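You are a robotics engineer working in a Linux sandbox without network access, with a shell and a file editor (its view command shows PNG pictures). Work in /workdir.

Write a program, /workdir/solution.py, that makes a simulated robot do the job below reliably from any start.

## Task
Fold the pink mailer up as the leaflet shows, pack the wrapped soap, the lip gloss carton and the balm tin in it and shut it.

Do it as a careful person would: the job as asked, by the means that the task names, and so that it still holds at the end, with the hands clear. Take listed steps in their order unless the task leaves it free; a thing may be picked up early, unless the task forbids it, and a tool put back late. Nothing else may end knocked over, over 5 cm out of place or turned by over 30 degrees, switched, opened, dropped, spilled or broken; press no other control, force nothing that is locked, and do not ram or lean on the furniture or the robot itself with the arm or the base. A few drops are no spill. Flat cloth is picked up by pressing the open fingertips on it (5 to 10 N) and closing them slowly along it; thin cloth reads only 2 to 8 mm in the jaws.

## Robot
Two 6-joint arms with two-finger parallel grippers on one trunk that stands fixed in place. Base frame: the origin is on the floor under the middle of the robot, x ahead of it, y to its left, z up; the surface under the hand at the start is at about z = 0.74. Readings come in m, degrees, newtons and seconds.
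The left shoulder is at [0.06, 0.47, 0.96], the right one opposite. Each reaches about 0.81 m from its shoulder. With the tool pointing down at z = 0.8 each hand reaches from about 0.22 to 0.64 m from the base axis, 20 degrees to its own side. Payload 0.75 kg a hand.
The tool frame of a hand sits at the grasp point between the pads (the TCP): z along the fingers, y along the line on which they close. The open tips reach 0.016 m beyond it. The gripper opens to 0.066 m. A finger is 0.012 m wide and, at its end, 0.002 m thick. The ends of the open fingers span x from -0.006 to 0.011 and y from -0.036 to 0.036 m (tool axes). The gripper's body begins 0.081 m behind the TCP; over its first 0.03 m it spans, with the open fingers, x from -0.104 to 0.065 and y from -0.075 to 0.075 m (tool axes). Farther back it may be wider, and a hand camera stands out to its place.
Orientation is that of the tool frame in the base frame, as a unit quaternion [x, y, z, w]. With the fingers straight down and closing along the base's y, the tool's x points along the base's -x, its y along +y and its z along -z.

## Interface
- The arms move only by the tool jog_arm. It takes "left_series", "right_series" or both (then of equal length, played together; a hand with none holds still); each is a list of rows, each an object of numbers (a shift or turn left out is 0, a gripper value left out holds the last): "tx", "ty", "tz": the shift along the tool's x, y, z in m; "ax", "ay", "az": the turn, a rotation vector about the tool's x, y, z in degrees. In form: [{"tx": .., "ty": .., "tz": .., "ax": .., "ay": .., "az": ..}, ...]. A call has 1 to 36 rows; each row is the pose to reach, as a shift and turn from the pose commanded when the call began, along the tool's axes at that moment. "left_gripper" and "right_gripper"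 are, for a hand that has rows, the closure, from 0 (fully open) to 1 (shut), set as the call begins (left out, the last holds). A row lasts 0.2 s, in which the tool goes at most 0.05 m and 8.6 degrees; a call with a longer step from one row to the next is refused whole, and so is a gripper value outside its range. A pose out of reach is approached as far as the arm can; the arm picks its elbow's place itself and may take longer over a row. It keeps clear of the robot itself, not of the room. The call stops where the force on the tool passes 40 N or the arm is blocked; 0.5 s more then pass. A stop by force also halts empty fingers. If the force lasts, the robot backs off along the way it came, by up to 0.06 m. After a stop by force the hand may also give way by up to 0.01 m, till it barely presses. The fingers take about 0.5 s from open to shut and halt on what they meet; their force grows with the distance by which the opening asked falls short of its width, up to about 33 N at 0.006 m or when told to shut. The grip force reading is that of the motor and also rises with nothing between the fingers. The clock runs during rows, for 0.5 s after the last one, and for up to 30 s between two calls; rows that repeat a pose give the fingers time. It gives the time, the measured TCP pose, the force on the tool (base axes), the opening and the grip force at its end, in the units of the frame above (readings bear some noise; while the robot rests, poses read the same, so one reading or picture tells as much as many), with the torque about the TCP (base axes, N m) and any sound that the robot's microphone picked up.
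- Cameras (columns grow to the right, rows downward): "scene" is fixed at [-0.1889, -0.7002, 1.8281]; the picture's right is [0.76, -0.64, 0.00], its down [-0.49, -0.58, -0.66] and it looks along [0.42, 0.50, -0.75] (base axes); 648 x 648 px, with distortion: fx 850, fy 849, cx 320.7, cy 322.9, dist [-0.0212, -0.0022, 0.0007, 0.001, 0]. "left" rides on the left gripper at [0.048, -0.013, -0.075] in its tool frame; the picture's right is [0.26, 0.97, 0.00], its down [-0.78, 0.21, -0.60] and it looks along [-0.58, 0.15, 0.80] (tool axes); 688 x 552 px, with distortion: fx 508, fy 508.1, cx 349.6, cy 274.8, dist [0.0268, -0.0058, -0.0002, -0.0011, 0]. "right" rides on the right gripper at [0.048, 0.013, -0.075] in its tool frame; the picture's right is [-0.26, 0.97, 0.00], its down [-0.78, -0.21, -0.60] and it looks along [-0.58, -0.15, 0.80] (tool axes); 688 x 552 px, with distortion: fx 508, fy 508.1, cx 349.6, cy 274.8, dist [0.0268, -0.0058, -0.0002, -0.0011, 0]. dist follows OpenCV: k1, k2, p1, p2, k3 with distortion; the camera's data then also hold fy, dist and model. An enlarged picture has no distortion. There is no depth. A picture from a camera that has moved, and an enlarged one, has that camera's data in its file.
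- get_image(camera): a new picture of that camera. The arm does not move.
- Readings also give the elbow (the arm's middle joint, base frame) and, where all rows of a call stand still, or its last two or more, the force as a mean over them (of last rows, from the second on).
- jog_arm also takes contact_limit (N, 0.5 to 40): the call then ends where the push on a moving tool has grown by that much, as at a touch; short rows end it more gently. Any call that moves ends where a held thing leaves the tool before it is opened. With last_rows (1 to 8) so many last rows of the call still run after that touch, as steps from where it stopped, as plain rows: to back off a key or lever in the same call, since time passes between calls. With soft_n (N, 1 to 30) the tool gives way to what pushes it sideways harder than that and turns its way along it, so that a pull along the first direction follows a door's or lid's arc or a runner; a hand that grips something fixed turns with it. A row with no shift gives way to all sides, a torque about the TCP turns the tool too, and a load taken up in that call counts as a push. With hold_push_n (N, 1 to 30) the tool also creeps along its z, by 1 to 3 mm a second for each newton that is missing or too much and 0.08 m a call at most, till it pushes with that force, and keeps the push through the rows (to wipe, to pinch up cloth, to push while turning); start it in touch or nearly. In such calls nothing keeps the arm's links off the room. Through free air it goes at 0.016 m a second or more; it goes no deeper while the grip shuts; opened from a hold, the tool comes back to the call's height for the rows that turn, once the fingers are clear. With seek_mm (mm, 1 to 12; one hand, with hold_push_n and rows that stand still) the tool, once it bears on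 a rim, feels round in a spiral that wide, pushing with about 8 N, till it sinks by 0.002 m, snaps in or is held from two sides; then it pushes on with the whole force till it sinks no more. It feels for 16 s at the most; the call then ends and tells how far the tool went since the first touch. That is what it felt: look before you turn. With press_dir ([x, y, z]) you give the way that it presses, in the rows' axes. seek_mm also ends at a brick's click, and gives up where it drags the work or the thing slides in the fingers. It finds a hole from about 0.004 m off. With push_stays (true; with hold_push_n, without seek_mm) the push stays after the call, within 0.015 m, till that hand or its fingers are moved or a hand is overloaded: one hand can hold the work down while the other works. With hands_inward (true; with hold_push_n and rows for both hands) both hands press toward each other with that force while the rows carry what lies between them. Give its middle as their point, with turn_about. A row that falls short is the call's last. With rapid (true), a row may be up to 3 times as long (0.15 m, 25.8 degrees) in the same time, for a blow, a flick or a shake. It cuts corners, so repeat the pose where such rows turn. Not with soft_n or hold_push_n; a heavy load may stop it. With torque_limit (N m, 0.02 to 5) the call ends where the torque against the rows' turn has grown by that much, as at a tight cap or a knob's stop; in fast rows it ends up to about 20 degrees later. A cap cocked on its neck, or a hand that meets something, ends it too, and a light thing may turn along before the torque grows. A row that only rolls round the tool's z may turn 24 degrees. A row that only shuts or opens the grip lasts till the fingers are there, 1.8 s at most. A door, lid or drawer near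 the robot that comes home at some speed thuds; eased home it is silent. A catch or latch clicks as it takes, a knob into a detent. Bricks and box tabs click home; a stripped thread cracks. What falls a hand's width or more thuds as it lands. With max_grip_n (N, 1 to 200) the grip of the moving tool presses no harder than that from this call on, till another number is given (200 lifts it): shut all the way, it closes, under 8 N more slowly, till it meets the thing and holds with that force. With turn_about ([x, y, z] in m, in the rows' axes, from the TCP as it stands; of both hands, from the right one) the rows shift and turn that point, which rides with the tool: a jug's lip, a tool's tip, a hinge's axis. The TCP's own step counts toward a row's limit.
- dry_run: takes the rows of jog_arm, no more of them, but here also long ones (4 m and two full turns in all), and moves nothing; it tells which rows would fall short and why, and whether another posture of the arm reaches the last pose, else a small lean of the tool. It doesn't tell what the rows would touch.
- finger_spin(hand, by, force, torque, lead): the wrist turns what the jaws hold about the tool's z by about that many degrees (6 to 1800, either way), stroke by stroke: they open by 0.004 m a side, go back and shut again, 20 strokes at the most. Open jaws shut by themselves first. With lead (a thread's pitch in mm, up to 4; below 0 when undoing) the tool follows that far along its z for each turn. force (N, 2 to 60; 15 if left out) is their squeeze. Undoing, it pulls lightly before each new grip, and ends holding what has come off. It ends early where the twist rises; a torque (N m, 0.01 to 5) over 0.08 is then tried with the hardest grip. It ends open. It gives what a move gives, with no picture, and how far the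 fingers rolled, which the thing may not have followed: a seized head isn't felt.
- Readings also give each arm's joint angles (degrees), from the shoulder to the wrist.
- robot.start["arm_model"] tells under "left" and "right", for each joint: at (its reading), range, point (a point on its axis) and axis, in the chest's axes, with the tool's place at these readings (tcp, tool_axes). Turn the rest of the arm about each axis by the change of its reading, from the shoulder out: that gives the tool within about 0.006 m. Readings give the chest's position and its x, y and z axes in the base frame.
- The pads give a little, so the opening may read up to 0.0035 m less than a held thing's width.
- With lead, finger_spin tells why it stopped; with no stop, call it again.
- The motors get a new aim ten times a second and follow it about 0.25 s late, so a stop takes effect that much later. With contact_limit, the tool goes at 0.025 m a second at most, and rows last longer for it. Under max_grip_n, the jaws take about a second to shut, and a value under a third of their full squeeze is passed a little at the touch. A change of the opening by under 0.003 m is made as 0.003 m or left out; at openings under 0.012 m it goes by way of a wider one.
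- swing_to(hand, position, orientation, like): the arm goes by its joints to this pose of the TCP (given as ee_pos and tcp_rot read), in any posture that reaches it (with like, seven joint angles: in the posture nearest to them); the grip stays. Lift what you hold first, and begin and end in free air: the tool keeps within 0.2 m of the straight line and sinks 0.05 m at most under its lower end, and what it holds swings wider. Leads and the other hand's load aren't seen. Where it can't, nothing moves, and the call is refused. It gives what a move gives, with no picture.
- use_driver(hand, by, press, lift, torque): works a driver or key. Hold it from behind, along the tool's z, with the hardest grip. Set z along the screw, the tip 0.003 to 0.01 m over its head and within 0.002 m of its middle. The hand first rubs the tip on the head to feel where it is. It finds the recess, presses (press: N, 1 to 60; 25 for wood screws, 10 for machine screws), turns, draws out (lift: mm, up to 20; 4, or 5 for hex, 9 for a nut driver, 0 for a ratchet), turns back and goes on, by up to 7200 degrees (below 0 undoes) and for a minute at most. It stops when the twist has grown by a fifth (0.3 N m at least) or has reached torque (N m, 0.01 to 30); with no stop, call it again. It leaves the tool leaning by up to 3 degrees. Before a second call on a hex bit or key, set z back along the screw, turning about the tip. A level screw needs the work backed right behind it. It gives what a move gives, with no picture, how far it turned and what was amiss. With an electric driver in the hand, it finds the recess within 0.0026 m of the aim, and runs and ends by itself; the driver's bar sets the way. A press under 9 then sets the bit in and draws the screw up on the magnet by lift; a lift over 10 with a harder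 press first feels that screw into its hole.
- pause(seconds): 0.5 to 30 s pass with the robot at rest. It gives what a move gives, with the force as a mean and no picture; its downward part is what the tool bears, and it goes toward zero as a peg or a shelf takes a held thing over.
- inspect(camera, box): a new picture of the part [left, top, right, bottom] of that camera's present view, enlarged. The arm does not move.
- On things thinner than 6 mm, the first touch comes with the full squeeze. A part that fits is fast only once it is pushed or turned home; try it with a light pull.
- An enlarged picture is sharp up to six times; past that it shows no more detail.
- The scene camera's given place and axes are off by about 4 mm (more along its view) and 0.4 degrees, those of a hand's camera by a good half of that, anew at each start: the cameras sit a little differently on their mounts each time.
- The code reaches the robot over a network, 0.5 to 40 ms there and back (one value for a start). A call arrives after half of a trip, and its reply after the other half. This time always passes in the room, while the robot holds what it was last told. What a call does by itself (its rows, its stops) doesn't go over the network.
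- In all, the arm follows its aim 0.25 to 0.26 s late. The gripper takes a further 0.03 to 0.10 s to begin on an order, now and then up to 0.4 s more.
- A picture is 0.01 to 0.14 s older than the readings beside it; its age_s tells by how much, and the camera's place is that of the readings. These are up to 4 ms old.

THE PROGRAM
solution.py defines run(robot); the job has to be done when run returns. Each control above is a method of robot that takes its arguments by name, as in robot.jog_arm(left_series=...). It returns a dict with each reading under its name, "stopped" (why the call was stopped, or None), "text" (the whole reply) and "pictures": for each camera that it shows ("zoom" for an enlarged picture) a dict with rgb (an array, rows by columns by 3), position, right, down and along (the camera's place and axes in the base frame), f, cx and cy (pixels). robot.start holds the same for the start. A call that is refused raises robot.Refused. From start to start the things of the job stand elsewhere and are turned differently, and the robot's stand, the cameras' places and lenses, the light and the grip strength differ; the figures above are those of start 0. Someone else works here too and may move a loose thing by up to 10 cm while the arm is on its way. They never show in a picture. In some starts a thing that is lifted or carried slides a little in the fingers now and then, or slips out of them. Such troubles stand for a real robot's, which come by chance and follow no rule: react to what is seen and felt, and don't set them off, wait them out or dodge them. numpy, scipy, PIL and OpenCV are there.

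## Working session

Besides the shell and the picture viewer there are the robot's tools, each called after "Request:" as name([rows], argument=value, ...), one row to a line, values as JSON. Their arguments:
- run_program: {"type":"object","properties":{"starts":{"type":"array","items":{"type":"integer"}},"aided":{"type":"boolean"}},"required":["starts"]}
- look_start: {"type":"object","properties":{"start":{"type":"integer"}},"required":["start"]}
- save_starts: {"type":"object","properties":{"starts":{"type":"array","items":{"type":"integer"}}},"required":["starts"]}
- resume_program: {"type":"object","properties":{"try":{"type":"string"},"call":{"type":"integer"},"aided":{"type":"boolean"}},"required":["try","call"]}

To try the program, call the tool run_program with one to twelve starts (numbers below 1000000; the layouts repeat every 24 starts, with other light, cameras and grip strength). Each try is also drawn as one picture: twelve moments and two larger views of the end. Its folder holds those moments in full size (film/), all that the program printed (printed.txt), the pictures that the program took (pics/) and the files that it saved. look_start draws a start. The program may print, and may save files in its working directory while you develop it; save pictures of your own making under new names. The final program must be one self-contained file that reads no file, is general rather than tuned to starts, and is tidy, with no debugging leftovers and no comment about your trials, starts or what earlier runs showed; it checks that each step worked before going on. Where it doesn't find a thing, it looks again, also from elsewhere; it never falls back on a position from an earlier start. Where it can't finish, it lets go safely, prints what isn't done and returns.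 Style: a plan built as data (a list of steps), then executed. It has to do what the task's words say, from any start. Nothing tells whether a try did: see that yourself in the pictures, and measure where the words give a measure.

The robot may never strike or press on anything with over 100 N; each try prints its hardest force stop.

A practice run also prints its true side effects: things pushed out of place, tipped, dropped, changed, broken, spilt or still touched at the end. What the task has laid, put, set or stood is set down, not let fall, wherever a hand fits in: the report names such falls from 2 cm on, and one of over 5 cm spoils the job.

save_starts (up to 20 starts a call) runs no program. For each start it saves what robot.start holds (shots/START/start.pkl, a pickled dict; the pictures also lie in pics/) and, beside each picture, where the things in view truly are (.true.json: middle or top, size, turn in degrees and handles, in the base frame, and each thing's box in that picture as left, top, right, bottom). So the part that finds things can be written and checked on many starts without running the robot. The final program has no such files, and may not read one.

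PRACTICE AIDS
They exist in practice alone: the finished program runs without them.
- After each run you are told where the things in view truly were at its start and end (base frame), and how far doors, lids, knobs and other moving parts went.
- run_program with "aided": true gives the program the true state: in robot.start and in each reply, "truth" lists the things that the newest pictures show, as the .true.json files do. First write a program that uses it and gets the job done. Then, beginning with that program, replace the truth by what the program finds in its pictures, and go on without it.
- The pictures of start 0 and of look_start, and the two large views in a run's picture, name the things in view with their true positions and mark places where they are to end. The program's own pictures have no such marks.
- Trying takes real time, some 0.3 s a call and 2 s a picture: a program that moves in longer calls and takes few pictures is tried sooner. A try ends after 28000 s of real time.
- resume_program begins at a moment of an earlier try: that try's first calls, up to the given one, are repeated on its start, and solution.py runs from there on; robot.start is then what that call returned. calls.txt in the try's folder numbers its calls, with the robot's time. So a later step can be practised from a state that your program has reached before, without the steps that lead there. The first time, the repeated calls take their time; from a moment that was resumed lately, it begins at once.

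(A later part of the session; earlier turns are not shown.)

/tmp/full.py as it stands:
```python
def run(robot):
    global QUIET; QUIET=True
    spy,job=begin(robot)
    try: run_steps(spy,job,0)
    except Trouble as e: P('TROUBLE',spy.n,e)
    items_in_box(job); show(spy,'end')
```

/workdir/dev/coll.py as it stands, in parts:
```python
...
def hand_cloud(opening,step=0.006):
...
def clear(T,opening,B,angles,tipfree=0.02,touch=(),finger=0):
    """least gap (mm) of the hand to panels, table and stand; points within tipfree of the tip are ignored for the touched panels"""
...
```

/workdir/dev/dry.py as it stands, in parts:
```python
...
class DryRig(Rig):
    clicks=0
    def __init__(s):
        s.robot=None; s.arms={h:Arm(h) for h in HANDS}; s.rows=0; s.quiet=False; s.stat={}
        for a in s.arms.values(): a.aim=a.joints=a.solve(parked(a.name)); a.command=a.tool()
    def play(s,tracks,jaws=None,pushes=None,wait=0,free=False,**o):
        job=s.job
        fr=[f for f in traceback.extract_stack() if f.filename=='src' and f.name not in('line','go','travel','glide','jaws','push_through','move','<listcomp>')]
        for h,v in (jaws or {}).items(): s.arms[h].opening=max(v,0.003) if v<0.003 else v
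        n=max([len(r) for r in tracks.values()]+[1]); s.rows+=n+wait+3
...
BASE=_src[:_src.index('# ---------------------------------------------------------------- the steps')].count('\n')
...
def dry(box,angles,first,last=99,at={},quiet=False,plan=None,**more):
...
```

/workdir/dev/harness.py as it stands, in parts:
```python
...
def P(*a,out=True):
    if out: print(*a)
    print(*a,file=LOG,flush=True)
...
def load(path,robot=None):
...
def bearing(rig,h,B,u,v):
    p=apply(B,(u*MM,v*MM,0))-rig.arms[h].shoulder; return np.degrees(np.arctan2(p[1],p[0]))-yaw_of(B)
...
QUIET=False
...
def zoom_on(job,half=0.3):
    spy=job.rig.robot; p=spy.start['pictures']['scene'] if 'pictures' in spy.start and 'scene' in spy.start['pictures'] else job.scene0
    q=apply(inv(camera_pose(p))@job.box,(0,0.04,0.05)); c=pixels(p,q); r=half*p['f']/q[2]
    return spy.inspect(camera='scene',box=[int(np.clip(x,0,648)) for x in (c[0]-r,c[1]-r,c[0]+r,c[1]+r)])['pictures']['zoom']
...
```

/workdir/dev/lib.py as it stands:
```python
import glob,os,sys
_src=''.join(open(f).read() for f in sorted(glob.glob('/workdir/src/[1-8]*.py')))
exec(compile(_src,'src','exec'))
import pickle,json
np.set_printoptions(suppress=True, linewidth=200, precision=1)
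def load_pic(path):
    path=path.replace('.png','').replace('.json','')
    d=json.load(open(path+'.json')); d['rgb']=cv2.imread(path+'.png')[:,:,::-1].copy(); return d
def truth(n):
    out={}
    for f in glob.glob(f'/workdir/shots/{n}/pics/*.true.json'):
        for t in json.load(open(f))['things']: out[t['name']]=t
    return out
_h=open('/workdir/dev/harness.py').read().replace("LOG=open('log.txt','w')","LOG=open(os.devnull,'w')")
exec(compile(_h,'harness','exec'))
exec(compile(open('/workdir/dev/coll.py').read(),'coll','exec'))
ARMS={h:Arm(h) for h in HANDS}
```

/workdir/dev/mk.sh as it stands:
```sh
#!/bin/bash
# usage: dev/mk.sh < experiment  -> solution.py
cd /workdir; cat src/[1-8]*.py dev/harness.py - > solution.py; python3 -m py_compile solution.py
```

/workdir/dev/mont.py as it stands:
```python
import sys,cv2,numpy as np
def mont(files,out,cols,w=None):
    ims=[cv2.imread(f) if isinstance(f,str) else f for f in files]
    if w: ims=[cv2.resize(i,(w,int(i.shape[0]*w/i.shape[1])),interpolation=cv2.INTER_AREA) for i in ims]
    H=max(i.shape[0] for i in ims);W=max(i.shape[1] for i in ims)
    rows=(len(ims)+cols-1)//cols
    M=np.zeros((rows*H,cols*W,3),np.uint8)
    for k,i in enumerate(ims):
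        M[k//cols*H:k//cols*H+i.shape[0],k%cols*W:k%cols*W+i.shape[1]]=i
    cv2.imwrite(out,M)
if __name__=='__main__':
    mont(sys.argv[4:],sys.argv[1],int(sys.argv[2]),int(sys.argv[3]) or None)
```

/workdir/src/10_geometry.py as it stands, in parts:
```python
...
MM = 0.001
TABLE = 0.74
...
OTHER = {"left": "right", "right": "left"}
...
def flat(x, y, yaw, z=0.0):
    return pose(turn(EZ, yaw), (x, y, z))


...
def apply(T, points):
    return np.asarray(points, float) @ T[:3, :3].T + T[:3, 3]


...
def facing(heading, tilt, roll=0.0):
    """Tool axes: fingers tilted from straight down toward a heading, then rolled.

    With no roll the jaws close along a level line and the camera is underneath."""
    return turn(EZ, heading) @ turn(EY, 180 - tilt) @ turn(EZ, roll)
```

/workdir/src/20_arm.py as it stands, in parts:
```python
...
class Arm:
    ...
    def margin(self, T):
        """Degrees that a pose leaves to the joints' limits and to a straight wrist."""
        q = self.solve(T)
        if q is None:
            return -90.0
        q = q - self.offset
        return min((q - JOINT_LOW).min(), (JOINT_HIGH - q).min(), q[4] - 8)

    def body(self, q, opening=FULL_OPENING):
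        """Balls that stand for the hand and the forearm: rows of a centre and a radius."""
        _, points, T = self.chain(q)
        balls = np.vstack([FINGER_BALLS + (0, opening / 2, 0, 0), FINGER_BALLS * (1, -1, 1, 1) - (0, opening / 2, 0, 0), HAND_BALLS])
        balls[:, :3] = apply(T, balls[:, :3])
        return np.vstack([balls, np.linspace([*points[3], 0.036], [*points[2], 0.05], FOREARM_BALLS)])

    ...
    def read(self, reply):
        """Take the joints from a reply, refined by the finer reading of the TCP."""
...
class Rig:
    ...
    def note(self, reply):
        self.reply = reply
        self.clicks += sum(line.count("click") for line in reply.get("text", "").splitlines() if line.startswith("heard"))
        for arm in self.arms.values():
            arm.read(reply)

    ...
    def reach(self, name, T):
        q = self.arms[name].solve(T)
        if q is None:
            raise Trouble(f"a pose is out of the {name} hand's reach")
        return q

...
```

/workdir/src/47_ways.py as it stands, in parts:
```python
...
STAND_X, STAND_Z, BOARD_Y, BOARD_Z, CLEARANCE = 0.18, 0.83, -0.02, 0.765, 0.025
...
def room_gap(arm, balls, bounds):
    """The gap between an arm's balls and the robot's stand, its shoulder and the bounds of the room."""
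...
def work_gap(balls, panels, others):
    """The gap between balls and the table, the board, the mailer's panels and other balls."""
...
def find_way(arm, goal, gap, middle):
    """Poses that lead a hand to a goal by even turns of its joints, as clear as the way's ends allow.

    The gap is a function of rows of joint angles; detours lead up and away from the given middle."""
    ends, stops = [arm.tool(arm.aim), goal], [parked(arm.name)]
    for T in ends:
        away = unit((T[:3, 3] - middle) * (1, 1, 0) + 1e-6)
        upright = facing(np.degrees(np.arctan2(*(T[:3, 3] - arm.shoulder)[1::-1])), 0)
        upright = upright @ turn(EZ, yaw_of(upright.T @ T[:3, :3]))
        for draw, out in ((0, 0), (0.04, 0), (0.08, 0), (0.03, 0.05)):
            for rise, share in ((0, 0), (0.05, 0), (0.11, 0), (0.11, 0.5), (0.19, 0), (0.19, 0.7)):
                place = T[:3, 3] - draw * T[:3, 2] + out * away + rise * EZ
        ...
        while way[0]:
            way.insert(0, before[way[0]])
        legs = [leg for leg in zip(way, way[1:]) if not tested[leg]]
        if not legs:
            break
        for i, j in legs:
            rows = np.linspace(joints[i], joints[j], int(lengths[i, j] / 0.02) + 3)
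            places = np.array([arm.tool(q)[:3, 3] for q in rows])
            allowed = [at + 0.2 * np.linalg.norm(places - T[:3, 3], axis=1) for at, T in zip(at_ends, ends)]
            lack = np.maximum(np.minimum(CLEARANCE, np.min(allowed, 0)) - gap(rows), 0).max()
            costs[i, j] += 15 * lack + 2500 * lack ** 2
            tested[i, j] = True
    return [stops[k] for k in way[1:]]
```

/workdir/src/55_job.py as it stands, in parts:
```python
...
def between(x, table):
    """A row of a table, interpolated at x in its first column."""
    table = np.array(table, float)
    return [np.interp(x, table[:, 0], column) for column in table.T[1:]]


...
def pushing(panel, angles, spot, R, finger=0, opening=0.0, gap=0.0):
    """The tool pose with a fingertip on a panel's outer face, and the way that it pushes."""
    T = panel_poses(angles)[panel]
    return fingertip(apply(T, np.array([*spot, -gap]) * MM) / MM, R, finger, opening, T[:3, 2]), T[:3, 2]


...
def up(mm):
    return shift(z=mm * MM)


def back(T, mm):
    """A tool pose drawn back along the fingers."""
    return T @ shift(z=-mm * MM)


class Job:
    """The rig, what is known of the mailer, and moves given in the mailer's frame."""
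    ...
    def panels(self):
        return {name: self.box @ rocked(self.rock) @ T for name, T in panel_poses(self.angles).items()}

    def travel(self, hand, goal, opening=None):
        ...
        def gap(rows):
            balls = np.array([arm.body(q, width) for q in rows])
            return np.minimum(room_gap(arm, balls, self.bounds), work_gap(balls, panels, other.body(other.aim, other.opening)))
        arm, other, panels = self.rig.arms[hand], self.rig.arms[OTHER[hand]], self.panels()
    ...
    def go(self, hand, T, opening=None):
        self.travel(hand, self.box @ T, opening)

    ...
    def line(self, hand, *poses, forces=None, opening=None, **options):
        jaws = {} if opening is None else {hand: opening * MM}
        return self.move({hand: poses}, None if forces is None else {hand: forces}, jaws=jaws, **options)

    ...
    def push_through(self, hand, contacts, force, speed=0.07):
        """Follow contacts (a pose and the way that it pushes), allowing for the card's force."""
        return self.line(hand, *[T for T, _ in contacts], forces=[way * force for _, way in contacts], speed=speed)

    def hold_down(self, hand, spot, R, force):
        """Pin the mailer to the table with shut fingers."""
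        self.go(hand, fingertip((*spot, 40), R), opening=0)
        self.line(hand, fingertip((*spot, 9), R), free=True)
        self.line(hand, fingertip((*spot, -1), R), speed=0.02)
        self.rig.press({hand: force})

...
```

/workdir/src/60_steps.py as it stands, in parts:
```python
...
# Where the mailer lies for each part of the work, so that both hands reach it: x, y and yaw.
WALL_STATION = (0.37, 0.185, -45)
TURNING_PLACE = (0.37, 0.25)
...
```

View /tmp/m.png

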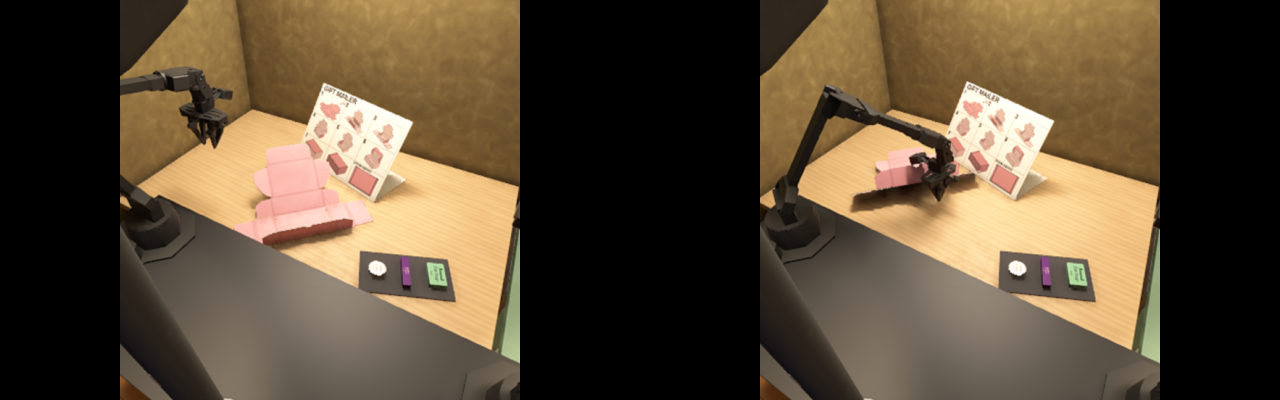

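```bash
cd /workdir; cat > /tmp/e.py <<'E'
def run(robot):
    global QUIET; QUIET=True
    spy,job=load('071_start22/ck_4.pkl',robot)
    def contact(angle, gap=0.0):
        heading, tilt, u, v = between(angle, [(45, -58, 88, -40, 195), (90, -58, 65, 15, 175), (118, -58, 40, 25, 160),
                                              (132, -58, 22, 25, 125), (140, -58, 12, 25, 108)])
        return pushing("lid", {"back wall": angle, "lid": 3 * (v > 122)}, (u, v), facing(heading, tilt, -90), gap=gap)
    first = job.angles["back wall"]
    job.hold_down("right", (160, -25), facing(job.bearing("right", 160, -25) + 13, 37), 24)
    job.go("left", contact(first, 18)[0], opening=0)
    zoom_on(job); spy.get_image(camera='left'); job.note('there'); P(job.rig.reply['left_ft_force'])
    for a in (first,50,58):
        job.push_through("left", [contact(a)], 5); P(job.rig.reply['left_ft_force'])
        zoom_on(job); job.note(a)
E
dev/mk.sh < /tmp/e.py
```

```text
(no output)
```

Request:
resume_program(try="071_start22", call=87, aided=true)

```text
start 22: the program ran to its end; ended at 235 s after 22 calls; force stops 3, the hardest at 40 N; side effects: gift right roll is still touched; picture: runs/072_start22/film.png
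truly, at the start (base frame, m): pink mailer middle [0.311, 0.23, 0.741], turned -59.0 degrees; wrapped soap middle [0.297, -0.197, 0.755], turned 79.0 degrees; pink mailer inside top [0.314, 0.232, 0.743], turned -59.0 degrees; lip gloss carton middle [0.381, -0.212, 0.755], turned 79.0 degrees; balm tin middle [0.459, -0.227, 0.754], turned 79.0 degrees; project board middle [0.381, -0.212, 0.743], turned 79.0 degrees; pink mailer right front ear middle [0.295, 0.085, 0.741], turned to -0.0 degrees (shut 90.0, open 0.0); pink mailer front wall middle [0.234, 0.183, 0.741], turned to 0.0 degrees (shut 90.0, open 0.0); pink mailer right outer wall middle [0.376, 0.124, 0.741], turned to -0.0 degrees (shut 90.0, open 0.0); pink mailer right inner wall middle [0.412, 0.065, 0.741], turned to 0.0 degrees (shut 90.0, open 0.0); pink mailer right wall top middle [0.394, 0.094, 0.741], turned to 0.0 degrees (shut 90.0, open 0.0); pink mailer right back ear middle [0.447, 0.178, 0.741], turned to 0.0 degrees (shut 90.0, open 0.0); pink mailer left front ear middle [0.174, 0.283, 0.741], turned to -0.0 degrees (shut 90.0, open 0.0); pink mailer back wall middle [0.388, 0.278, 0.741], turned to -0.0 degrees (shut 90.0, open 0.0); pink mailer left outer wall middle [0.245, 0.337, 0.741], turned to -0.0 degrees (shut 90.0, open 0.0); pink mailer left wall top middle [0.227, 0.367, 0.741], turned to 0.0 degrees (shut 90.0, open 0.0)
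truly, at the end (base frame, m): pink mailer middle [0.388, 0.183, 0.742], turned -51.0 degrees; wrapped soap middle [0.297, -0.197, 0.755], turned 79.0 degrees; pink mailer inside top [0.391, 0.186, 0.743], turned -51.0 degrees; lip gloss carton middle [0.381, -0.212, 0.755], turned 79.0 degrees; balm tin middle [0.459, -0.227, 0.754], turned 79.0 degrees; pink mailer right wall top middle [0.489, 0.06, 0.741], turned to 0.0 degrees (shut 90.0, open 0.0); pink mailer right inner wall middle [0.511, 0.033, 0.742], turned to 0.2 degrees (shut 90.0, open 0.0); pink mailer right outer wall middle [0.467, 0.087, 0.741], turned to -0.0 degrees (shut 90.0, open 0.0); pink mailer right front ear middle [0.412, 0.053, 0.771], turned to -1.1 degrees (shut 90.0, open 0.0); pink mailer left lid wing middle [0.432, 0.353, 0.831], turned to 19.4 degrees (shut 90.0, open 0.0); pink mailer tuck flap middle [0.55, 0.316, 0.882], turned to -0.7 degrees (shut 90.0, open 0.0); pink mailer lid middle [0.501, 0.276, 0.825], turned to -1.9 degrees (shut 90.0, open 0.0); pink mailer right back ear middle [0.524, 0.144, 0.763], turned to 1.2 degrees (shut 90.0, open 0.0); pink mailer left back ear middle [0.377, 0.324, 0.763], turned to 0.7 degrees (shut 90.0, open 0.0); pink mailer front wall middle [0.339, 0.143, 0.772], turned to 81.4 degrees (shut 90.0, open 0.0); pink mailer back wall middle [0.451, 0.235, 0.764], turned to 44.5 degrees (shut 90.0, open 0.0)
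truly, parts that move: pink mailer right front ear turns from 90 (shut) to 0 (open) degrees: -0 at the start, -4.8 to 1.4 on the way, -1.1 at the end; pink mailer front wall turns from 90 (shut) to 0 (open) degrees: 0 at the start, 0 to 138.1 on the way, 81.4 at the end; pink mailer right outer wall turns from 90 (shut) to 0 (open) degrees: -0 at the start, -0 to 1.8 on the way, -0 at the end; pink mailer right inner wall turns from 90 (shut) to 0 (open) degrees: 0 at the start, 0 to 0.2 on the way, 0.2 at the end; pink mailer right wall top turns from 90 (shut) to 0 (open) degrees: 0 at the start, -0.1 to 0.1 on the way, 0 at the end; pink mailer right back ear turns from 90 (shut) to 0 (open) degrees: 0 at the start, 0 to 1.2 on the way, 1.2 at the end; pink mailer left front ear turns from 90 (shut) to 0 (open) degrees: -0 at the start, -4.8 to 0.5 on the way, -1.1 at the end; pink mailer back wall turns from 90 (shut) to 0 (open) degrees: -0 at the start, -0 to 101.6 on the way, 44.5 at the end
[10.6, 37.2, 2.3]
[2.7, 1.9, -1.9]
[0.2, 0.1, 0.1]
[6.3, 2.5, -1.0]
```

```bash
cd /workdir; grep -v 'hardest' runs/072_start22/log.txt | cut -c1-300; ls runs/072_start22/pics; python3 dev/mont.py /tmp/m.png 3 500 runs/072_start22/pics/*zoom.png runs/072_start22/pics/*[1-9]_left.png
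```

```text
#94 there l:m[-19  41  17] op0 r:m[ 3 -0 -1] op0 box(4,8,-3,z3,t2) bw=31 fw=82 l=-5 llwi=19
[10.6, 37.2, 2.3]
STOP 95 stopped in row 2 (left hand): the force on the tool passed its limit at 40 N (the readings
[2.7, 1.9, -1.9]
#99 42.0 l:m[ 0 -0  0] op0 r:m[ 4  0 -1] op0 box(6,9,-3,z1,t0) l=-2
STOP 100 stopped in row 5 (left hand): the force on the tool passed its limit at 40 N (the readings
[0.2, 0.1, 0.1]
#104 50 l:m[-0  0  0] op0 r:m[ 4 -0 -0] op0 box(8,10,-4,z1,t0) bw=40
STOP 105 stopped in row 6 (left hand): the force on the tool passed its limit at 40 N (the readings
[6.3, 2.5, -1.0]
#109 58 l:m[-0 -0  0] op0 r:m[ 6 -0 -1] op0 box(9,12,-5,z1,t0) bw=44
112_zoom.json
112_zoom.png
120_zoom.json
120_zoom.png
121_left.json
121_left.png
126_zoom.json
126_zoom.png
131_zoom.json
131_zoom.png
136_zoom.json
136_zoom.png
```

View /tmp/m.png

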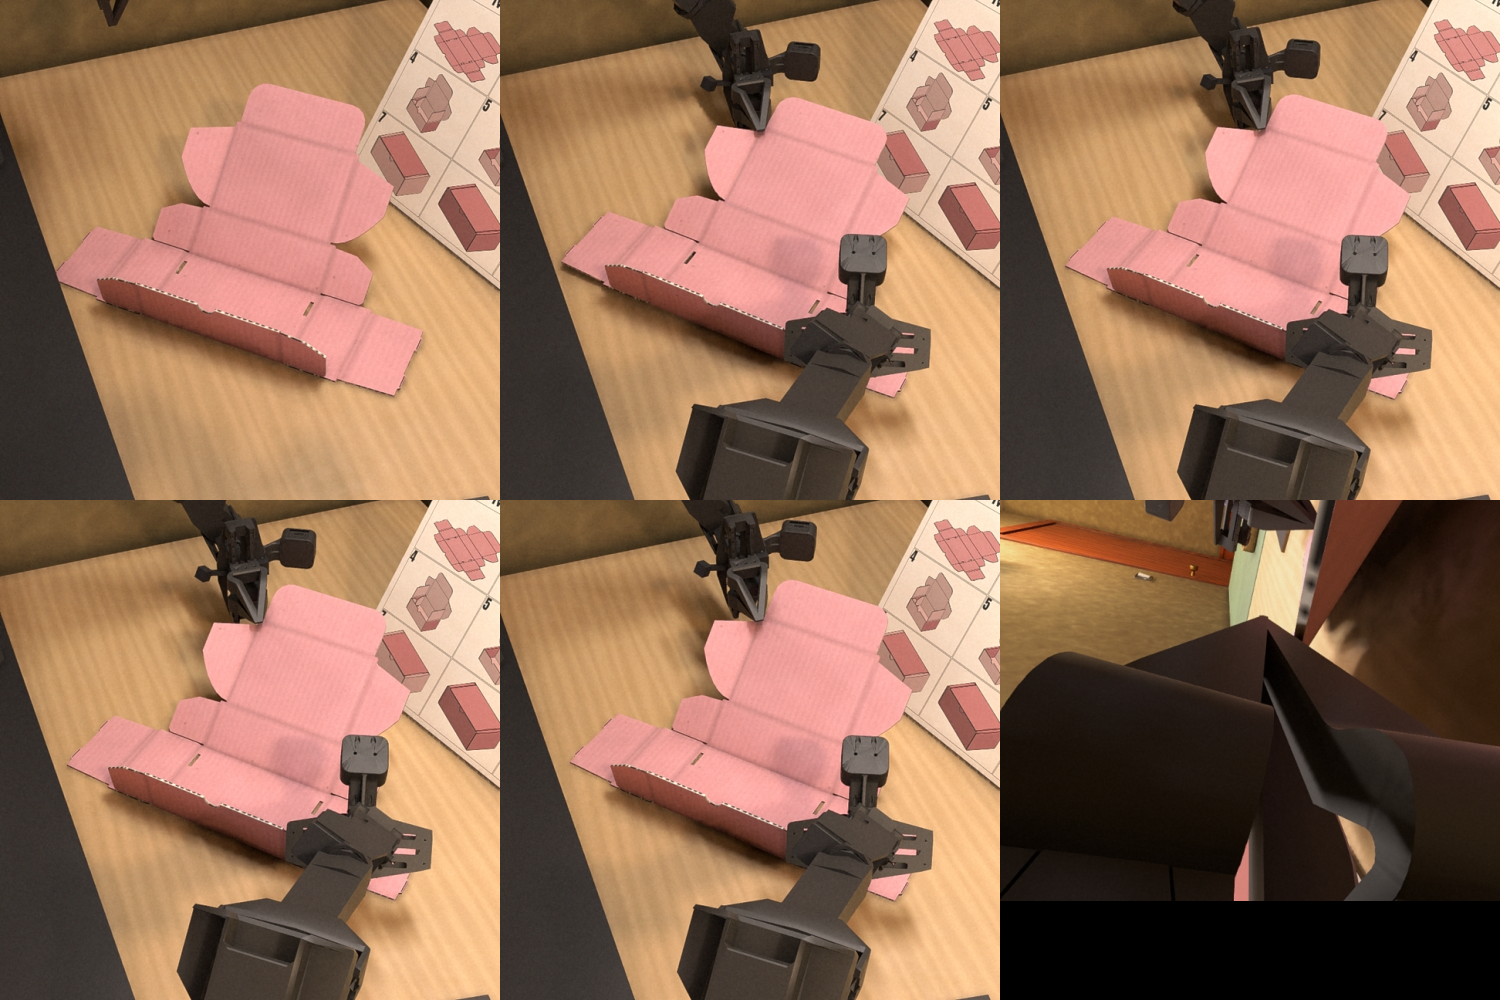

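```bash
cd /workdir; python3 - <<'E'
import re
p='src/47_ways.py'; s=open(p).read()
s=s.replace("""            allowed = [at + 0.2 * np.linalg.norm(places - T[:3, 3], axis=1) for at, T in zip(at_ends, ends)]
            lack = np.maximum(np.minimum(CLEARANCE, np.min(allowed, 0)) - gap(rows), 0).max()
""","""            allowed = [at + 0.2 * np.linalg.norm(places - T[:3, 3], axis=1)[:, None] for at, T in zip(at_ends, ends)]
            lack = np.maximum(np.minimum(CLEARANCE, np.min(allowed, 0)) - gap(rows), 0).max()
""").replace("The gap is a function of rows of joint angles;","The gaps are a function of rows of joint angles;")
open(p,'w').write(s)
p='src/55_job.py'; s=open(p).read()
s=s.replace("""            return np.minimum(room_gap(arm, balls, self.bounds), work_gap(balls, panels, other.body(other.aim, other.opening)))""",
"""            return np.column_stack([room_gap(arm, balls, self.bounds), work_gap(balls, panels, other.body(other.aim, other.opening))])""")
open(p,'w').write(s)
p='src/60_steps.py'; s=open(p).read()
s=s.replace("WALL_STATION = (0.37, 0.185, -45)","WALL_STATION = (0.385, 0.185, -45)")
s=s.replace("""    job.go("left", contact(first, 18)[0], opening=0)
""","""    job.go("left", up(10) @ back(contact(first, 18)[0], 95), opening=0)
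    job.line("left", contact(first, 14)[0], speed=0.08)
""")
open(p,'w').write(s)
E
cat >> dev/dry.py <<'E'
_travel=Job.travel
def travel_report(s,hand,goal,opening=None):
    arm=s.rig.arms[hand]; other=s.rig.arms[OTHER[hand]]; w=arm.opening if opening is None else opening*MM
    g=lambda q:round(float(work_gap(arm.body(q,w)[None],s.panels(),other.body(other.aim,other.opening))[0])*1000)
    a,b=g(arm.aim),g(s.rig.reach(hand,goal))
    if min(a,b)<5 and not s.rig.quiet:
        fr=[f for f in traceback.extract_stack() if f.filename=='src' and f.name not in('go','travel')]
        print('    ends',hand,a,b,'>'.join(f'{f.name}:{f.lineno-BASE}' for f in fr[-2:]))
    _travel(s,hand,goal,opening)
Job.travel=travel_report
Job.find=lambda s,item:{'soap':(0.3,-0.2,79),'carton':(0.38,-0.21,79),'tin':(0.46,-0.23,79)}[item]
Job.grip=lambda s,*a:22
E
sed -i 's/^    clicks=0$/    _c=0\n    @property\n    def clicks(s): s._c+=1; return s._c/' dev/dry.py
cat > /tmp/d1.py <<'E'
exec(open('/workdir/dev/dry.py').read())
job=load(f'071_start22/ck_0.pkl')
dry(job.box,{},0,99,bounds=job.bounds)
E
time python3 /tmp/d1.py | cut -c1-200
```

```text
0 fetch_blank
1 lift_flap left lid wing
  lift_flap:50 l n4 free    f-1/l=5@3 f1/llwi=5@3
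2 rock_blank
  rock_blank>hold_down:-22 r n3 free margin 9(j2@2)   f-1/f=6@2
  rock_blank>hold_down:-21 r n3  margin 8(j2@2)   
  rock_blank:124 l n16    jump 19 
  rock_blank:127 l n10    jump 23 
  rock_blank>let_up:-17 r n2  margin 11(j2@1)   
  rock_blank>leave_flap:78 l n6    jump 26 
3 raise_front_wall
  raise_front_wall:146 l n14     f-1/f=0@11 f-1/fw=0@11 f1/f=0@9 c-1/fw=0@9 block/rfe=5@7 c1/fw=0@7 rail/fw=4@5 f1/fw=6@1
  raise_front_wall:149 l n9     f1/fw=0@8 block/rfe=4@6 f1/f=0@4 c-1/fw=0@4 f-1/f=0@0 f-1/fw=0@2
4 raise_back_wall
  raise_back_wall>hold_down:-22 r n3 free margin 10(j2@2)   f1/rfe=4@2 f1/row=6@2 f-1/rwto=6@2 f-1/riw=6@2
  raise_back_wall>hold_down:-21 r n3  margin 9(j2@2)   f1/rfe=2@2 cam/board=7@2
  raise_back_wall:162 l n26 free margin 5(j2@25)   block/leaflet=-31@25
  raise_back_wall:163 l n6  margin 7(j2@1)   block/leaflet=-24@1
  raise_back_wall:164 l n22     rail/l=0@11 block/tuf=0@13 motor/tuf=0@11 c1/l=0@9 rail/tuf=0@9 motor/llwi=0@9 f1/l=0@5 c1/tuf=0@7 cam/llwi=0@5 c-1/tuf=0@5 f-1/l=0@1 f-1/tuf=0@1 c-1/llwi=1@3 f-1/llwi=
  raise_back_wall:168 l n15     f1/l=0@14 rail/tuf=0@12 cam/llwi=0@14 rail/l=0@8 motor/tuf=0@10
5 turn_mailer
  turn_mailer:187 l n20     f-1/bw=0@19 f-1/l=0@13 motor/tuf=0@15 cam/rlwi=1@17 c-1/l=0@17 rail/rlwi=0@13 stalk/l=0@11 stalk/tuf=0@11 block/rlwi=0@9 block/l=0@9 block/tuf=4@9
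6 fold_ears right
  fold_ears>hold_down:-22 r n3 free    f-1/low=6@2
  fold_ears:212 l n11     cam/rlwi=0@8
  fold_ears:215 l n5     cam/rlwi=0@0
7 turn_mailer
  turn_mailer:187 l n30     f1/l=0@25 motor/tuf=0@17 block/llwi=0@23 cam/rlwi=0@25 c-1/l=0@17 f-1/l=0@19 stalk/llwi=3@21 rail/llwi=0@17 cam/l=0@15 cam/llwi=0@15
8 fold_ears left
  fold_ears>hold_down:-22 r n3 free    f-1/row=6@2
  fold_ears:212 l n11     cam/llwi=0@10
  fold_ears:215 l n5     cam/llwi=0@0
  fold_ears:210 l n7 free    block/stand=3@6
  fold_ears:211 l n2     block/stand=1@1
9 straighten_lid
  straighten_lid>hold_down:-22 r n3 free    f-1/row=6@2
10 roll_side right
  roll_side:261 l n12 free margin 11(jS@11)   
  roll_side:262 l n6  margin 6(jS@5)   
  roll_side:271 l n4  margin 10(jS@1)   
  roll_side:272 r n6     rail/board=5@5 f-1/board=7@3
  roll_side:273 l n6  margin 8(jS@1)  jump 26 f1/fw=1@3
  roll_side:273 r n6     rail/board=5@1
  roll_side:279 l n1     f1/fw=4@0
  roll_side:282 l n12     f-1/fw=3@11 f1/fw=3@3
  roll_side:284 l n1     f1/fw=4@0
  roll_side:292 r n2   hands 4  
  roll_side:292 r n1   hands 9  
  roll_side:292 r n1   hands 14  
  roll_side:292 r n1   hands 18  
  roll_side:300 r n1   hands 22  
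  roll_side:303 r n3   hands 22  
  roll_side:304 l n1     f1/fw=4@0
11 roll_side left
  roll_side:271 r n2    jump 14 f1/rwto=4@1 f1/riw=5@1
  roll_side:273 r n3    jump 18 f-1/fw=2@2
  roll_side:287 l n6  margin 8(jS@5)  jump 25 
  roll_side:289 l n1  margin 7(jS@0)   
  roll_side:292 l n2   hands 4  
  roll_side:292 l n1   hands 9  
  roll_side:292 l n1   hands 14  
  roll_side:292 l n1   hands 18  
  roll_side:300 l n1   hands 22  
  roll_side:303 l n3   hands 22  
  roll_side:304 r n1     f-1/fw=2@0
12 fold_wing left
  fold_wing:322 r n1     f-1/fw=1@0
  fold_wing:331 r n1     f-1/fw=1@0
13 fold_wing right
  fold_wing:322 l n1     f1/fw=1@0
  fold_wing:331 l n1     f1/fw=1@0
14 turn_mailer
  turn_mailer:187 l n16     f-1/rwto=5@15 stalk/rlwi=0@15 block/rlwi=0@11
15 pack soap
  pack:362 r n17     cam/fw=4@16 c1/liw=6@16
16 pack carton
  pack:362 r n21     cam/fw=6@20
17 pack tin
  pack:362 r n18     cam/fw=1@17 f-1/rfe=4@17 c-1/row=3@17 f-1/rwto=0@17 f-1/riw=0@17 f-1/row=5@15
18 crease_tuck
  crease_tuck:373 l n1     f-1/tuf=3@0
  crease_tuck:374 l n16     f1/tuf=3@1
19 shut_lid
  shut_lid:394 l n3     f-1/tuf=3@2
  shut_lid:394 l n4     f1/tuf=0@3 f-1/tuf=0@1
  shut_lid:394 l n5     f1/tuf=0@0
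  shut_lid:394 l n4     c1/tuf=0@1
  shut_lid>let_up:-17 l n2     rail/tuf=0@1
seconds 559.4
real	0m15.224s
user	0m15.255s
sys	0m0.100s
```

```bash
cd /workdir; cat > /tmp/d2.py <<'E'
exec(open('/workdir/dev/lib.py').read())
arm=ARMS['left']; B=flat(0.385,0.185,-45,TABLE); ang={'back wall':42,'front wall':80,'left lid wing':19}
for heading,tilt,u,v in [(-58,88,-40,195),(-45,86,-40,195),(-45,86,-55,205),(-35,84,-55,205),(-45,80,-60,215),(-30,80,-60,215),(-20,80,-60,215),(-45,75,-65,225)]:
    T=pushing('lid',ang,(u,v),facing(heading,tilt,-90),gap=0)[0]; G=pushing('lid',ang,(u,v),facing(heading,tilt,-90),gap=14)[0]
    out=[]
    for name,X in (('touch',T),('gap',G),('back50',back(G,50)),('back80',up(5)@back(G,80))):
        W=B@X; w=apply(W,hand_cloud(0)[0]); c=clear(W,0,B,ang,touch=('lid',) if name=='touch' else ())
        out.append(f"{name}: m{arm.margin(W):.0f} x{(w[:,0]-0.25*(w[:,2]-TABLE)).max()*1000:.0f} {c[0]:.0f}{c[1]}")
    print(heading,tilt,u,v,' | '.join(out))
E
python3 /tmp/d2.py
```

```text
-58 88 -40 195 touch: m10 x591 3f-1/l | gap: m8 x600 4rail/table | back50: m5 x611 6rail/table | back80: m4 x616 12rail/table
-45 86 -40 195 touch: m16 x563 0f-1/l | gap: m14 x572 7rail/table | back50: m13 x571 10rail/table | back80: m13 x569 17rail/table
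-45 86 -55 205 touch: m18 x556 0f-1/l | gap: m15 x565 13rail/table | back50: m14 x564 17rail/table | back80: m14 x562 24rail/table
-35 84 -55 205 touch: m22 x536 0f-1/l | gap: m20 x545 10f-1/l | back50: m20 x535 22rail/table | back80: m21 x528 30rail/table
-45 80 -60 215 touch: m22 x553 0f-1/l | gap: m19 x562 11f-1/llwi | back50: m19 x560 35f-1/l | back80: m19 x558 49rail/table
-30 80 -60 215 touch: m27 x524 0f-1/l | gap: m25 x533 8f-1/llwi | back50: m26 x518 32f-1/llwi | back80: m27 x508 48rail/table
-20 80 -60 215 touch: m30 x501 0f-1/l | gap: m27 x510 5f-1/llwi | back50: m29 x487 27f-1/llwi | back80: m31 x472 45f-1/llwi
-45 75 -65 225 touch: m25 x551 0f-1/tuf | gap: m23 x560 10f-1/l | back50: m23 x557 34f-1/l | back80: m24 x554 54f-1/tuf
```

```bash
cd /workdir; python3 - <<'E'
p='src/60_steps.py'; s=open(p).read()
s=s.replace("(45, -58, 88, -40, 195)","(45, -46, 85, -48, 202)")
s=s.replace("""    job.go("left", up(10) @ back(contact(first, 18)[0], 95), opening=0)
    job.line("left", contact(first, 14)[0], speed=0.08)
""","""    job.go("left", back(contact(first, 18)[0], 75), opening=0)
    job.line("left", contact(first, 16)[0], speed=0.08)
""")
open(p,'w').write(s)
E
dev/mk.sh < /tmp/full.py
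```

```text
(no output)
```

Request:
run_program(starts=[3,22], aided=true)

```text
start 3: the program ran to its end; ended at 902 s after 388 calls; force stops 0; side effects: none; picture: runs/073_start3/film.png
truly, at the start (base frame, m): pink mailer middle [0.409, 0.287, 0.741], turned -56.0 degrees; wrapped soap middle [0.451, -0.255, 0.755], turned 170.0 degrees; pink mailer inside top [0.413, 0.29, 0.743], turned -56.0 degrees; lip gloss carton middle [0.465, -0.171, 0.755], turned 170.0 degrees; balm tin middle [0.478, -0.092, 0.754], turned 170.0 degrees; pink mailer right outer wall middle [0.48, 0.184, 0.741], turned to -0.0 degrees (shut 90.0, open 0.0); pink mailer right front ear middle [0.401, 0.141, 0.741], turned to -0.0 degrees (shut 90.0, open 0.0); pink mailer front wall middle [0.335, 0.236, 0.741], turned to 0.0 degrees (shut 90.0, open 0.0); pink mailer right wall top middle [0.5, 0.156, 0.741], turned to 0.0 degrees (shut 90.0, open 0.0); pink mailer right inner wall middle [0.519, 0.127, 0.741], turned to 0.0 degrees (shut 90.0, open 0.0); pink mailer right back ear middle [0.549, 0.242, 0.741], turned to 0.0 degrees (shut 90.0, open 0.0); pink mailer back wall middle [0.484, 0.339, 0.741], turned to -0.0 degrees (shut 90.0, open 0.0); pink mailer left front ear middle [0.27, 0.333, 0.741], turned to -0.0 degrees (shut 90.0, open 0.0); pink mailer left outer wall middle [0.339, 0.391, 0.741], turned to -0.0 degrees (shut 90.0, open 0.0); project board middle [0.465, -0.171, 0.743], turned 170.0 degrees; pink mailer left back ear middle [0.417, 0.434, 0.741], turned to 0.0 degrees (shut 90.0, open 0.0)
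truly, at the end (base frame, m): pink mailer middle [0.362, 0.159, 0.742], turned -30.0 degrees; wrapped soap middle [0.336, 0.16, 0.752], turned -118.0 degrees; lip gloss carton middle [0.448, -0.204, 0.757], turned 168.0 degrees; pink mailer left lid wing middle [0.289, 0.198, 0.818], turned to 88.2 degrees (shut 90.0, open 0.0); pink mailer left back ear middle [0.301, 0.233, 0.771], turned to 89.5 degrees (shut 90.0, open 0.0); pink mailer left wall top middle [0.285, 0.205, 0.805], turned to 80.2 degrees (shut 90.0, open 0.0); pillow mist middle [0.486, -0.62, 0.786], turned -90.0 degrees; pink mailer left outer wall middle [0.282, 0.207, 0.773], turned to 89.6 degrees (shut 90.0, open 0.0); pink mailer lid middle [0.368, 0.168, 0.837], turned to 54.6 degrees (shut 90.0, open 0.0); pink mailer left inner wall middle [0.288, 0.203, 0.775], turned to 99.0 degrees (shut 90.0, open 0.0); pink mailer back wall middle [0.392, 0.21, 0.773], turned to 90.9 degrees (shut 90.0, open 0.0); pink mailer left front ear middle [0.268, 0.177, 0.771], turned to 89.5 degrees (shut 90.0, open 0.0); project board middle [0.465, -0.171, 0.743], turned 170.0 degrees; pink mailer tuck flap middle [0.331, 0.105, 0.859], turned to 55.5 degrees (shut 90.0, open 0.0); pink mailer right lid wing middle [0.459, 0.116, 0.84], turned to -7.7 degrees (shut 90.0, open 0.0); pink mailer front wall middle [0.333, 0.109, 0.773], turned to 90.9 degrees (shut 90.0, open 0.0)
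truly, parts that move: pink mailer right outer wall turns from 90 (shut) to 0 (open) degrees: -0 at the start, -0.3 to 90.5 on the way, 89.5 at the end; pink mailer right front ear turns from 90 (shut) to 0 (open) degrees: -0 at the start, -5.6 to 146.8 on the way, 89.5 at the end; pink mailer front wall turns from 90 (shut) to 0 (open) degrees: 0 at the start, 0 to 138.6 on the way, 90.9 at the end; pink mailer right wall top turns from 90 (shut) to 0 (open) degrees: 0 at the start, 0 to 94.9 on the way, 94.9 at the end; pink mailer right inner wall turns from 90 (shut) to 0 (open) degrees: 0 at the start, 0 to 107.3 on the way, 85.1 at the end; pink mailer right back ear turns from 90 (shut) to 0 (open) degrees: 0 at the start, -22.3 to 144.9 on the way, 89.5 at the end; pink mailer back wall turns from 90 (shut) to 0 (open) degrees: -0 at the start, -0.1 to 145.8 on the way, 90.9 at the end; pink mailer left front ear turns from 90 (shut) to 0 (open) degrees: -0 at the start, -5.6 to 154.7 on the way, 89.5 at the end
cal 12 0.37 [12.5 -6.1 -0.1]
soap [-23. -12.  12.] -88 0
carton [ 258. -269.   17.] -162 90
#388 end ([0.362, 0.159, 0.742], -30.0, 0) bw=91 fw=91 l=55 lbe=90 lfe=90 liw=99 llwi=88 low=90 lwto=80 rlwi=-8 tuf=56

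start 22: the program ran to its end; ended at 402 s after 157 calls; force stops 0; side effects: gift right side is still touched; picture: runs/073_start22/film.png
truly, at the start (base frame, m): pink mailer middle [0.311, 0.23, 0.741], turned -59.0 degrees; wrapped soap middle [0.297, -0.197, 0.755], turned 79.0 degrees; pink mailer inside top [0.314, 0.232, 0.743], turned -59.0 degrees; lip gloss carton middle [0.381, -0.212, 0.755], turned 79.0 degrees; balm tin middle [0.459, -0.227, 0.754], turned 79.0 degrees; project board middle [0.381, -0.212, 0.743], turned 79.0 degrees; pink mailer right front ear middle [0.295, 0.085, 0.741], turned to -0.0 degrees (shut 90.0, open 0.0); pink mailer front wall middle [0.234, 0.183, 0.741], turned to 0.0 degrees (shut 90.0, open 0.0); pink mailer right outer wall middle [0.376, 0.124, 0.741], turned to -0.0 degrees (shut 90.0, open 0.0); pink mailer right inner wall middle [0.412, 0.065, 0.741], turned to 0.0 degrees (shut 90.0, open 0.0); pink mailer right wall top middle [0.394, 0.094, 0.741], turned to 0.0 degrees (shut 90.0, open 0.0); pink mailer right back ear middle [0.447, 0.178, 0.741], turned to 0.0 degrees (shut 90.0, open 0.0); pink mailer left front ear middle [0.174, 0.283, 0.741], turned to -0.0 degrees (shut 90.0, open 0.0); pink mailer back wall middle [0.388, 0.278, 0.741], turned to -0.0 degrees (shut 90.0, open 0.0); pink mailer left outer wall middle [0.245, 0.337, 0.741], turned to -0.0 degrees (shut 90.0, open 0.0); pink mailer left wall top middle [0.227, 0.367, 0.741], turned to 0.0 degrees (shut 90.0, open 0.0)
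truly, at the end (base frame, m): pink mailer middle [0.374, 0.219, 0.741], turned -96.0 degrees; wrapped soap middle [0.297, -0.197, 0.755], turned 79.0 degrees; pink mailer inside top [0.378, 0.219, 0.743], turned -96.0 degrees; lip gloss carton middle [0.381, -0.212, 0.755], turned 79.0 degrees; balm tin middle [0.459, -0.227, 0.754], turned 79.0 degrees; pink mailer right wall top middle [0.358, 0.06, 0.741], turned to 0.2 degrees (shut 90.0, open 0.0); pink mailer right outer wall middle [0.362, 0.095, 0.741], turned to -0.0 degrees (shut 90.0, open 0.0); pink mailer right inner wall middle [0.355, 0.026, 0.742], turned to 0.2 degrees (shut 90.0, open 0.0); pink mailer left front ear middle [0.318, 0.342, 0.771], turned to -1.1 degrees (shut 90.0, open 0.0); pink mailer right front ear middle [0.324, 0.132, 0.777], turned to 85.0 degrees (shut 90.0, open 0.0); pink mailer right back ear middle [0.407, 0.124, 0.778], turned to 86.3 degrees (shut 90.0, open 0.0); pink mailer left wall top middle [0.389, 0.379, 0.742], turned to 0.2 degrees (shut 90.0, open 0.0); pink mailer left inner wall middle [0.393, 0.413, 0.742], turned to 0.1 degrees (shut 90.0, open 0.0); pink mailer left outer wall middle [0.386, 0.344, 0.742], turned to 0.2 degrees (shut 90.0, open 0.0); pink mailer right lid wing middle [0.454, 0.106, 0.858], turned to 1.2 degrees (shut 90.0, open 0.0); pink mailer left back ear middle [0.425, 0.307, 0.778], turned to 86.2 degrees (shut 90.0, open 0.0)
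truly, parts that move: pink mailer right front ear turns from 90 (shut) to 0 (open) degrees: -0 at the start, -5.2 to 143.8 on the way, 85 at the end; pink mailer front wall turns from 90 (shut) to 0 (open) degrees: 0 at the start, 0 to 138.3 on the way, 75.3 at the end; pink mailer right outer wall turns from 90 (shut) to 0 (open) degrees: -0 at the start, -0 to 0.9 on the way, -0 at the end; pink mailer right inner wall turns from 90 (shut) to 0 (open) degrees: 0 at the start, 0 to 0.2 on the way, 0.2 at the end; pink mailer right wall top turns from 90 (shut) to 0 (open) degrees: 0 at the start, -0.1 to 0.2 on the way, 0.2 at the end; pink mailer right back ear turns from 90 (shut) to 0 (open) degrees: 0 at the start, -19.4 to 145.4 on the way, 86.3 at the end; pink mailer left front ear turns from 90 (shut) to 0 (open) degrees: -0 at the start, -5.2 to 0.4 on the way, -1.1 at the end; pink mailer back wall turns from 90 (shut) to 0 (open) degrees: -0 at the start, -0 to 144.7 on the way, 73.9 at the end
cal 11 0.31 [-3.1  2.   0.4]
TROUBLE 156 the left hand was stopped on its way
soap [422. -33.  15.] 175 0
carton [428.  52.  15.] 175 0
tin [435. 131.  14.] 175 0
#157 end ([0.374, 0.219, 0.741], -96.0, 0) lbe=86 lfe=-1 rbe=86 rfe=85 rlwi=1
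```

```bash
cd /workdir; grep -v 'hardest\|NOTE\|^CK' runs/073_start3/log.txt | cut -c1-170 | tail -n +8; echo; grep -v 'hardest\|NOTE\|^CK' runs/073_start22/log.txt | cut -c1-250 | tail -14
```

```text
#63 105 l:m[-4  1 -2] op2 r:m[-0 -0 -1] op0 box(3,-2,-0,z1,t0) bw=102 l=4 llwi=13
#68 laid l:m[ 1 -1 -0] op2 r:m[-1  0 -1] op0 box(6,14,-0,z39,t40) bw=42 llwi=39
#72 2 rock_blank done l:m[-1 -1  1] op30 r:m[-1 -1 -1] op0 box(7,16,-0,z41,t43) llwi=19
#83 3 raise_front_wall done l:m[ 1 -1  1] op40 r:m[-2 -2  0] op0 box(8,-1,-0,z0,t0) 
#92 140 l:m[  2 -10   6] op0 r:m[-2  1 -1] op0 box(0,-0,-0,z0,t0) bw=142 fw=82 l=2 rbe=-10 rfe=-1
#98 4 raise_back_wall done l:m[-1 -1 -0] op0 r:m[-0 -0  0] op0 box(0,-5,-0,z1,t0) bw=84 lbe=-9
#108 5 turn_mailer done l:m[-0 -1  1] op40 r:m[-1  3  1] op0 box(4,5,-0,z0,t0) bw=81 fw=74
#116 143 l:m[-0  2  2] op0 r:m[ 3  0 -0] op0 box(1,-1,0,z1,t0) bw=74 rbe=144
#122 143 l:m[-0 -1 -1] op0 r:m[ 3  0 -1] op0 box(1,0,0,z1,t0) rbe=86 rfe=144
#129 6 fold_ears done l:m[0 1 0] op0 r:m[ 0 -1  1] op0 box(-2,1,0,z1,t0) rfe=87
#139 7 turn_mailer done l:m[ 0 -1  1] op40 r:m[ 2 -2  1] op0 box(-3,-4,-0,z0,t0) 
#148 143 l:m[0 0 2] op0 r:m[-4  0 -1] op0 box(-1,1,-0,z0,t0) lbe=141
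#154 143 l:m[ 2 -4 -0] op0 r:m[-3 -0 -1] op0 box(-1,1,-0,z1,t0) lbe=85 lfe=151
#162 8 fold_ears done l:m[1 0 3] op0 r:m[-1  0 -1] op0 box(2,0,-0,z1,t0) lfe=92
#171 pushed l:m[-1  1 -0] op2 r:m[-2 -1 -0] op0 box(-0,-5,2,z1,t0) l=8 llwi=-27
#179 9 straighten_lid done l:m[-1 -0  0] op40 r:m[-1  0 -1] op0 box(3,-7,2,z1,t0) bw=83 l=1 llwi=-5
#188 90 l:m[-2 -0 -0] op2 r:m[-2 -2  2] op0 box(-0,-1,0,z1,t0) fw=91 rbe=88 rfe=89 riw=7 row=84 rwto=8
#195 100 l:m[-3  3  0] op2 r:m[ 2 -2 -5] op66 box(-2,3,1,z0,t0) riw=35 row=90 rwto=71
STOP 198 stopped in row 3 (right hand): the held thing left the tool; the commanded pose is now the
STOP 203 stopped in row 2 (right hand): the held thing left the tool; the commanded pose is now the
#207 comb l:m[-1  4  0] op2 r:m[-3  1  6] op15 box(-1,4,1,z1,t0) bw=85 riw=77 rwto=88
#209 -9 l:m[-1  4  0] op2 r:m[-3  1  8] op16 box(-1,4,1,z0,t0) riw=85 rwto=81
#211 4 l:m[-1  4  0] op2 r:m[-2  1  7] op14 box(-1,4,1,z0,t0) 
#213 -9 l:m[-1  4  0] op2 r:m[-2  1  5] op14 box(-1,4,1,z0,t0) rbe=92 rfe=93 riw=96 rwto=74
#215 4 l:m[-1  4  0] op2 r:m[-1  1  4] op13 box(0,4,1,z0,t0) rbe=89 rfe=90
#217 -9 l:m[-1  4  0] op2 r:m[1 1 3] op10 box(0,4,1,z0,t0) riw=107 rwto=73
#219 4 l:m[-1  4  0] op2 r:m[0 1 1] op10 box(0,4,1,z0,t0) bw=88 riw=101 rwto=80
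#227 10 roll_side done l:m[-0  1  2] op30 r:m[-0 -0  0] op26 box(1,-2,-0,z0,t0) 
#236 90 l:m[ 0 -0 -0] op0 r:m[-0  0  1] op2 box(2,-1,-1,z0,t0) lbe=89 liw=6 low=83 lwto=7
#240 100 l:m[-4 -1 -4] op66 r:m[-0  0  1] op2 box(2,-1,-1,z0,t0) liw=11 low=90 lwto=93
STOP 243 stopped in row 3 (left hand): the held thing left the tool; the commanded pose is now the 
#249 comb l:m[ 5 -2  1] op18 r:m[-1  0  1] op2 box(1,-2,0,z1,t0) lfe=90 liw=64 lwto=97
#251 -9 l:m[ 5 -1  3] op20 r:m[-1  1  1] op2 box(-0,-2,0,z0,t0) liw=72 lwto=90
#253 4 l:m[ 4 -2  0] op18 r:m[-1  0  1] op2 box(-0,-2,0,z1,t0) 
#255 -9 l:m[ 4 -2  1] op18 r:m[-1  0  1] op2 box(-0,-2,0,z0,t0) liw=82 lwto=83
#257 4 l:m[ 3 -2 -1] op17 r:m[-1 -0  1] op2 box(-0,-2,0,z1,t0) liw=85
#259 -9 l:m[-0 -2 -2] op10 r:m[-1  0  1] op2 box(-0,-2,0,z0,t0) liw=103 lwto=77
#261 4 l:m[-0 -3 -3] op10 r:m[-1 -0  1] op2 box(-0,-2,0,z1,t0) liw=100 lwto=80
#269 11 roll_side done l:m[-0  0  2] op26 r:m[-0  0  0] op30 box(-0,-2,0,z0,t0) 
#286 12 fold_wing done l:m[-0  1  2] op0 r:m[0 1 0] op30 box(0,-3,-0,z0,t0) llwi=88
#303 13 fold_wing done l:m[-1 -1  1] op30 r:m[-0  2 -1] op0 box(1,-5,-1,z0,t0) bw=91 l=9 llwi=84
#312 14 turn_mailer done l:m[ 0 -1  0] op40 r:m[-0 -1 -1] op0 box(-2,1,-0,z0,t0) rlwi=18
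#325 15 pack done l:m[-1 -1  0] op40 r:m[ 1 -0  1] op55 box(-0,-9,1,z0,t0) llwi=86 tuf=49
#340 16 pack done l:m[-1 -0  1] op40 r:m[ 1 -0  1] op29 box(-8,21,-0,z0,t0) l=13 tuf=59
#353 17 pack done l:m[-1 -0  2] op40 r:m[1 0 1] op55 box(1,15,-0,z0,t0) tuf=65
#365 18 crease_tuck done l:m[ 0 -0  0] op30 r:m[-2 -2  1] op55 box(2,25,-7,z0,t0) 
#376 in l:m[-0 -1 -2] op32 r:m[-2 -2  2] op55 box(1,15,-0,z0,t0) l=74 llwi=89 riw=86 rlwi=-15 rwto=95 tuf=87
#386 19 shut_lid done l:m[-1 -1  1] op66 r:m[-2 -2  3] op55 box(1,6,2,z1,t0) l=55 rlwi=-8 tuf=56
soap [-23. -12.  12.] -88 0
carton [ 258. -269.   17.] -162 90
#388 end ([0.362, 0.159, 0.742], -30.0, 0) bw=91 fw=91 l=55 lbe=90 lfe=90 liw=99 llwi=88 low=90 lwto=80 rlwi=-8 tuf=56

#86 3 raise_front_wall done l:m[ 1  0 -0] op40 r:m[-0 -3  3] op0 box(1,-0,-0,z1,t0) fw=82
#95 140 l:m[  2 -10   5] op0 r:m[ 0  2 -0] op0 box(-1,1,1,z0,t0) bw=142 l=2 lbe=-9 rbe=-9 rfe=-1
#101 4 raise_back_wall done l:m[ 1 -0 -0] op0 r:m[0 0 0] op0 box(-1,-5,1,z1,t0) bw=83
#111 5 turn_mailer done l:m[0 1 0] op40 r:m[-2  2  0] op0 box(-0,2,-0,z0,t0) 
#119 143 l:m[-3  2  1] op0 r:m[ 3  0 -0] op0 box(-1,-0,0,z0,t0) bw=74 rbe=145
#125 143 l:m[-1  0 -1] op0 r:m[ 3  0 -0] op0 box(-2,1,0,z0,t0) fw=75 rbe=86 rfe=141
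#132 6 fold_ears done l:m[-1  1 -0] op0 r:m[-1  0 -1] op0 box(-5,2,0,z1,t0) rfe=85
#142 7 turn_mailer done l:m[ 1 -1 -1] op40 r:m[ 2 -2 -0] op0 box(-1,-4,-0,z0,t0) 
#151 143 l:m[ 1 -1 -0] op0 r:m[-2  0 -0] op0 box(-0,0,-0,z0,t0) lbe=142
TROUBLE 156 the left hand was stopped on its way
soap [422. -33.  15.] 175 0
carton [428.  52.  15.] 175 0
tin [435. 131.  14.] 175 0
#157 end ([0.374, 0.219, 0.741], -96.0, 0) lbe=86 lfe=-1 rbe=86 rfe=85 rlwi=1
```

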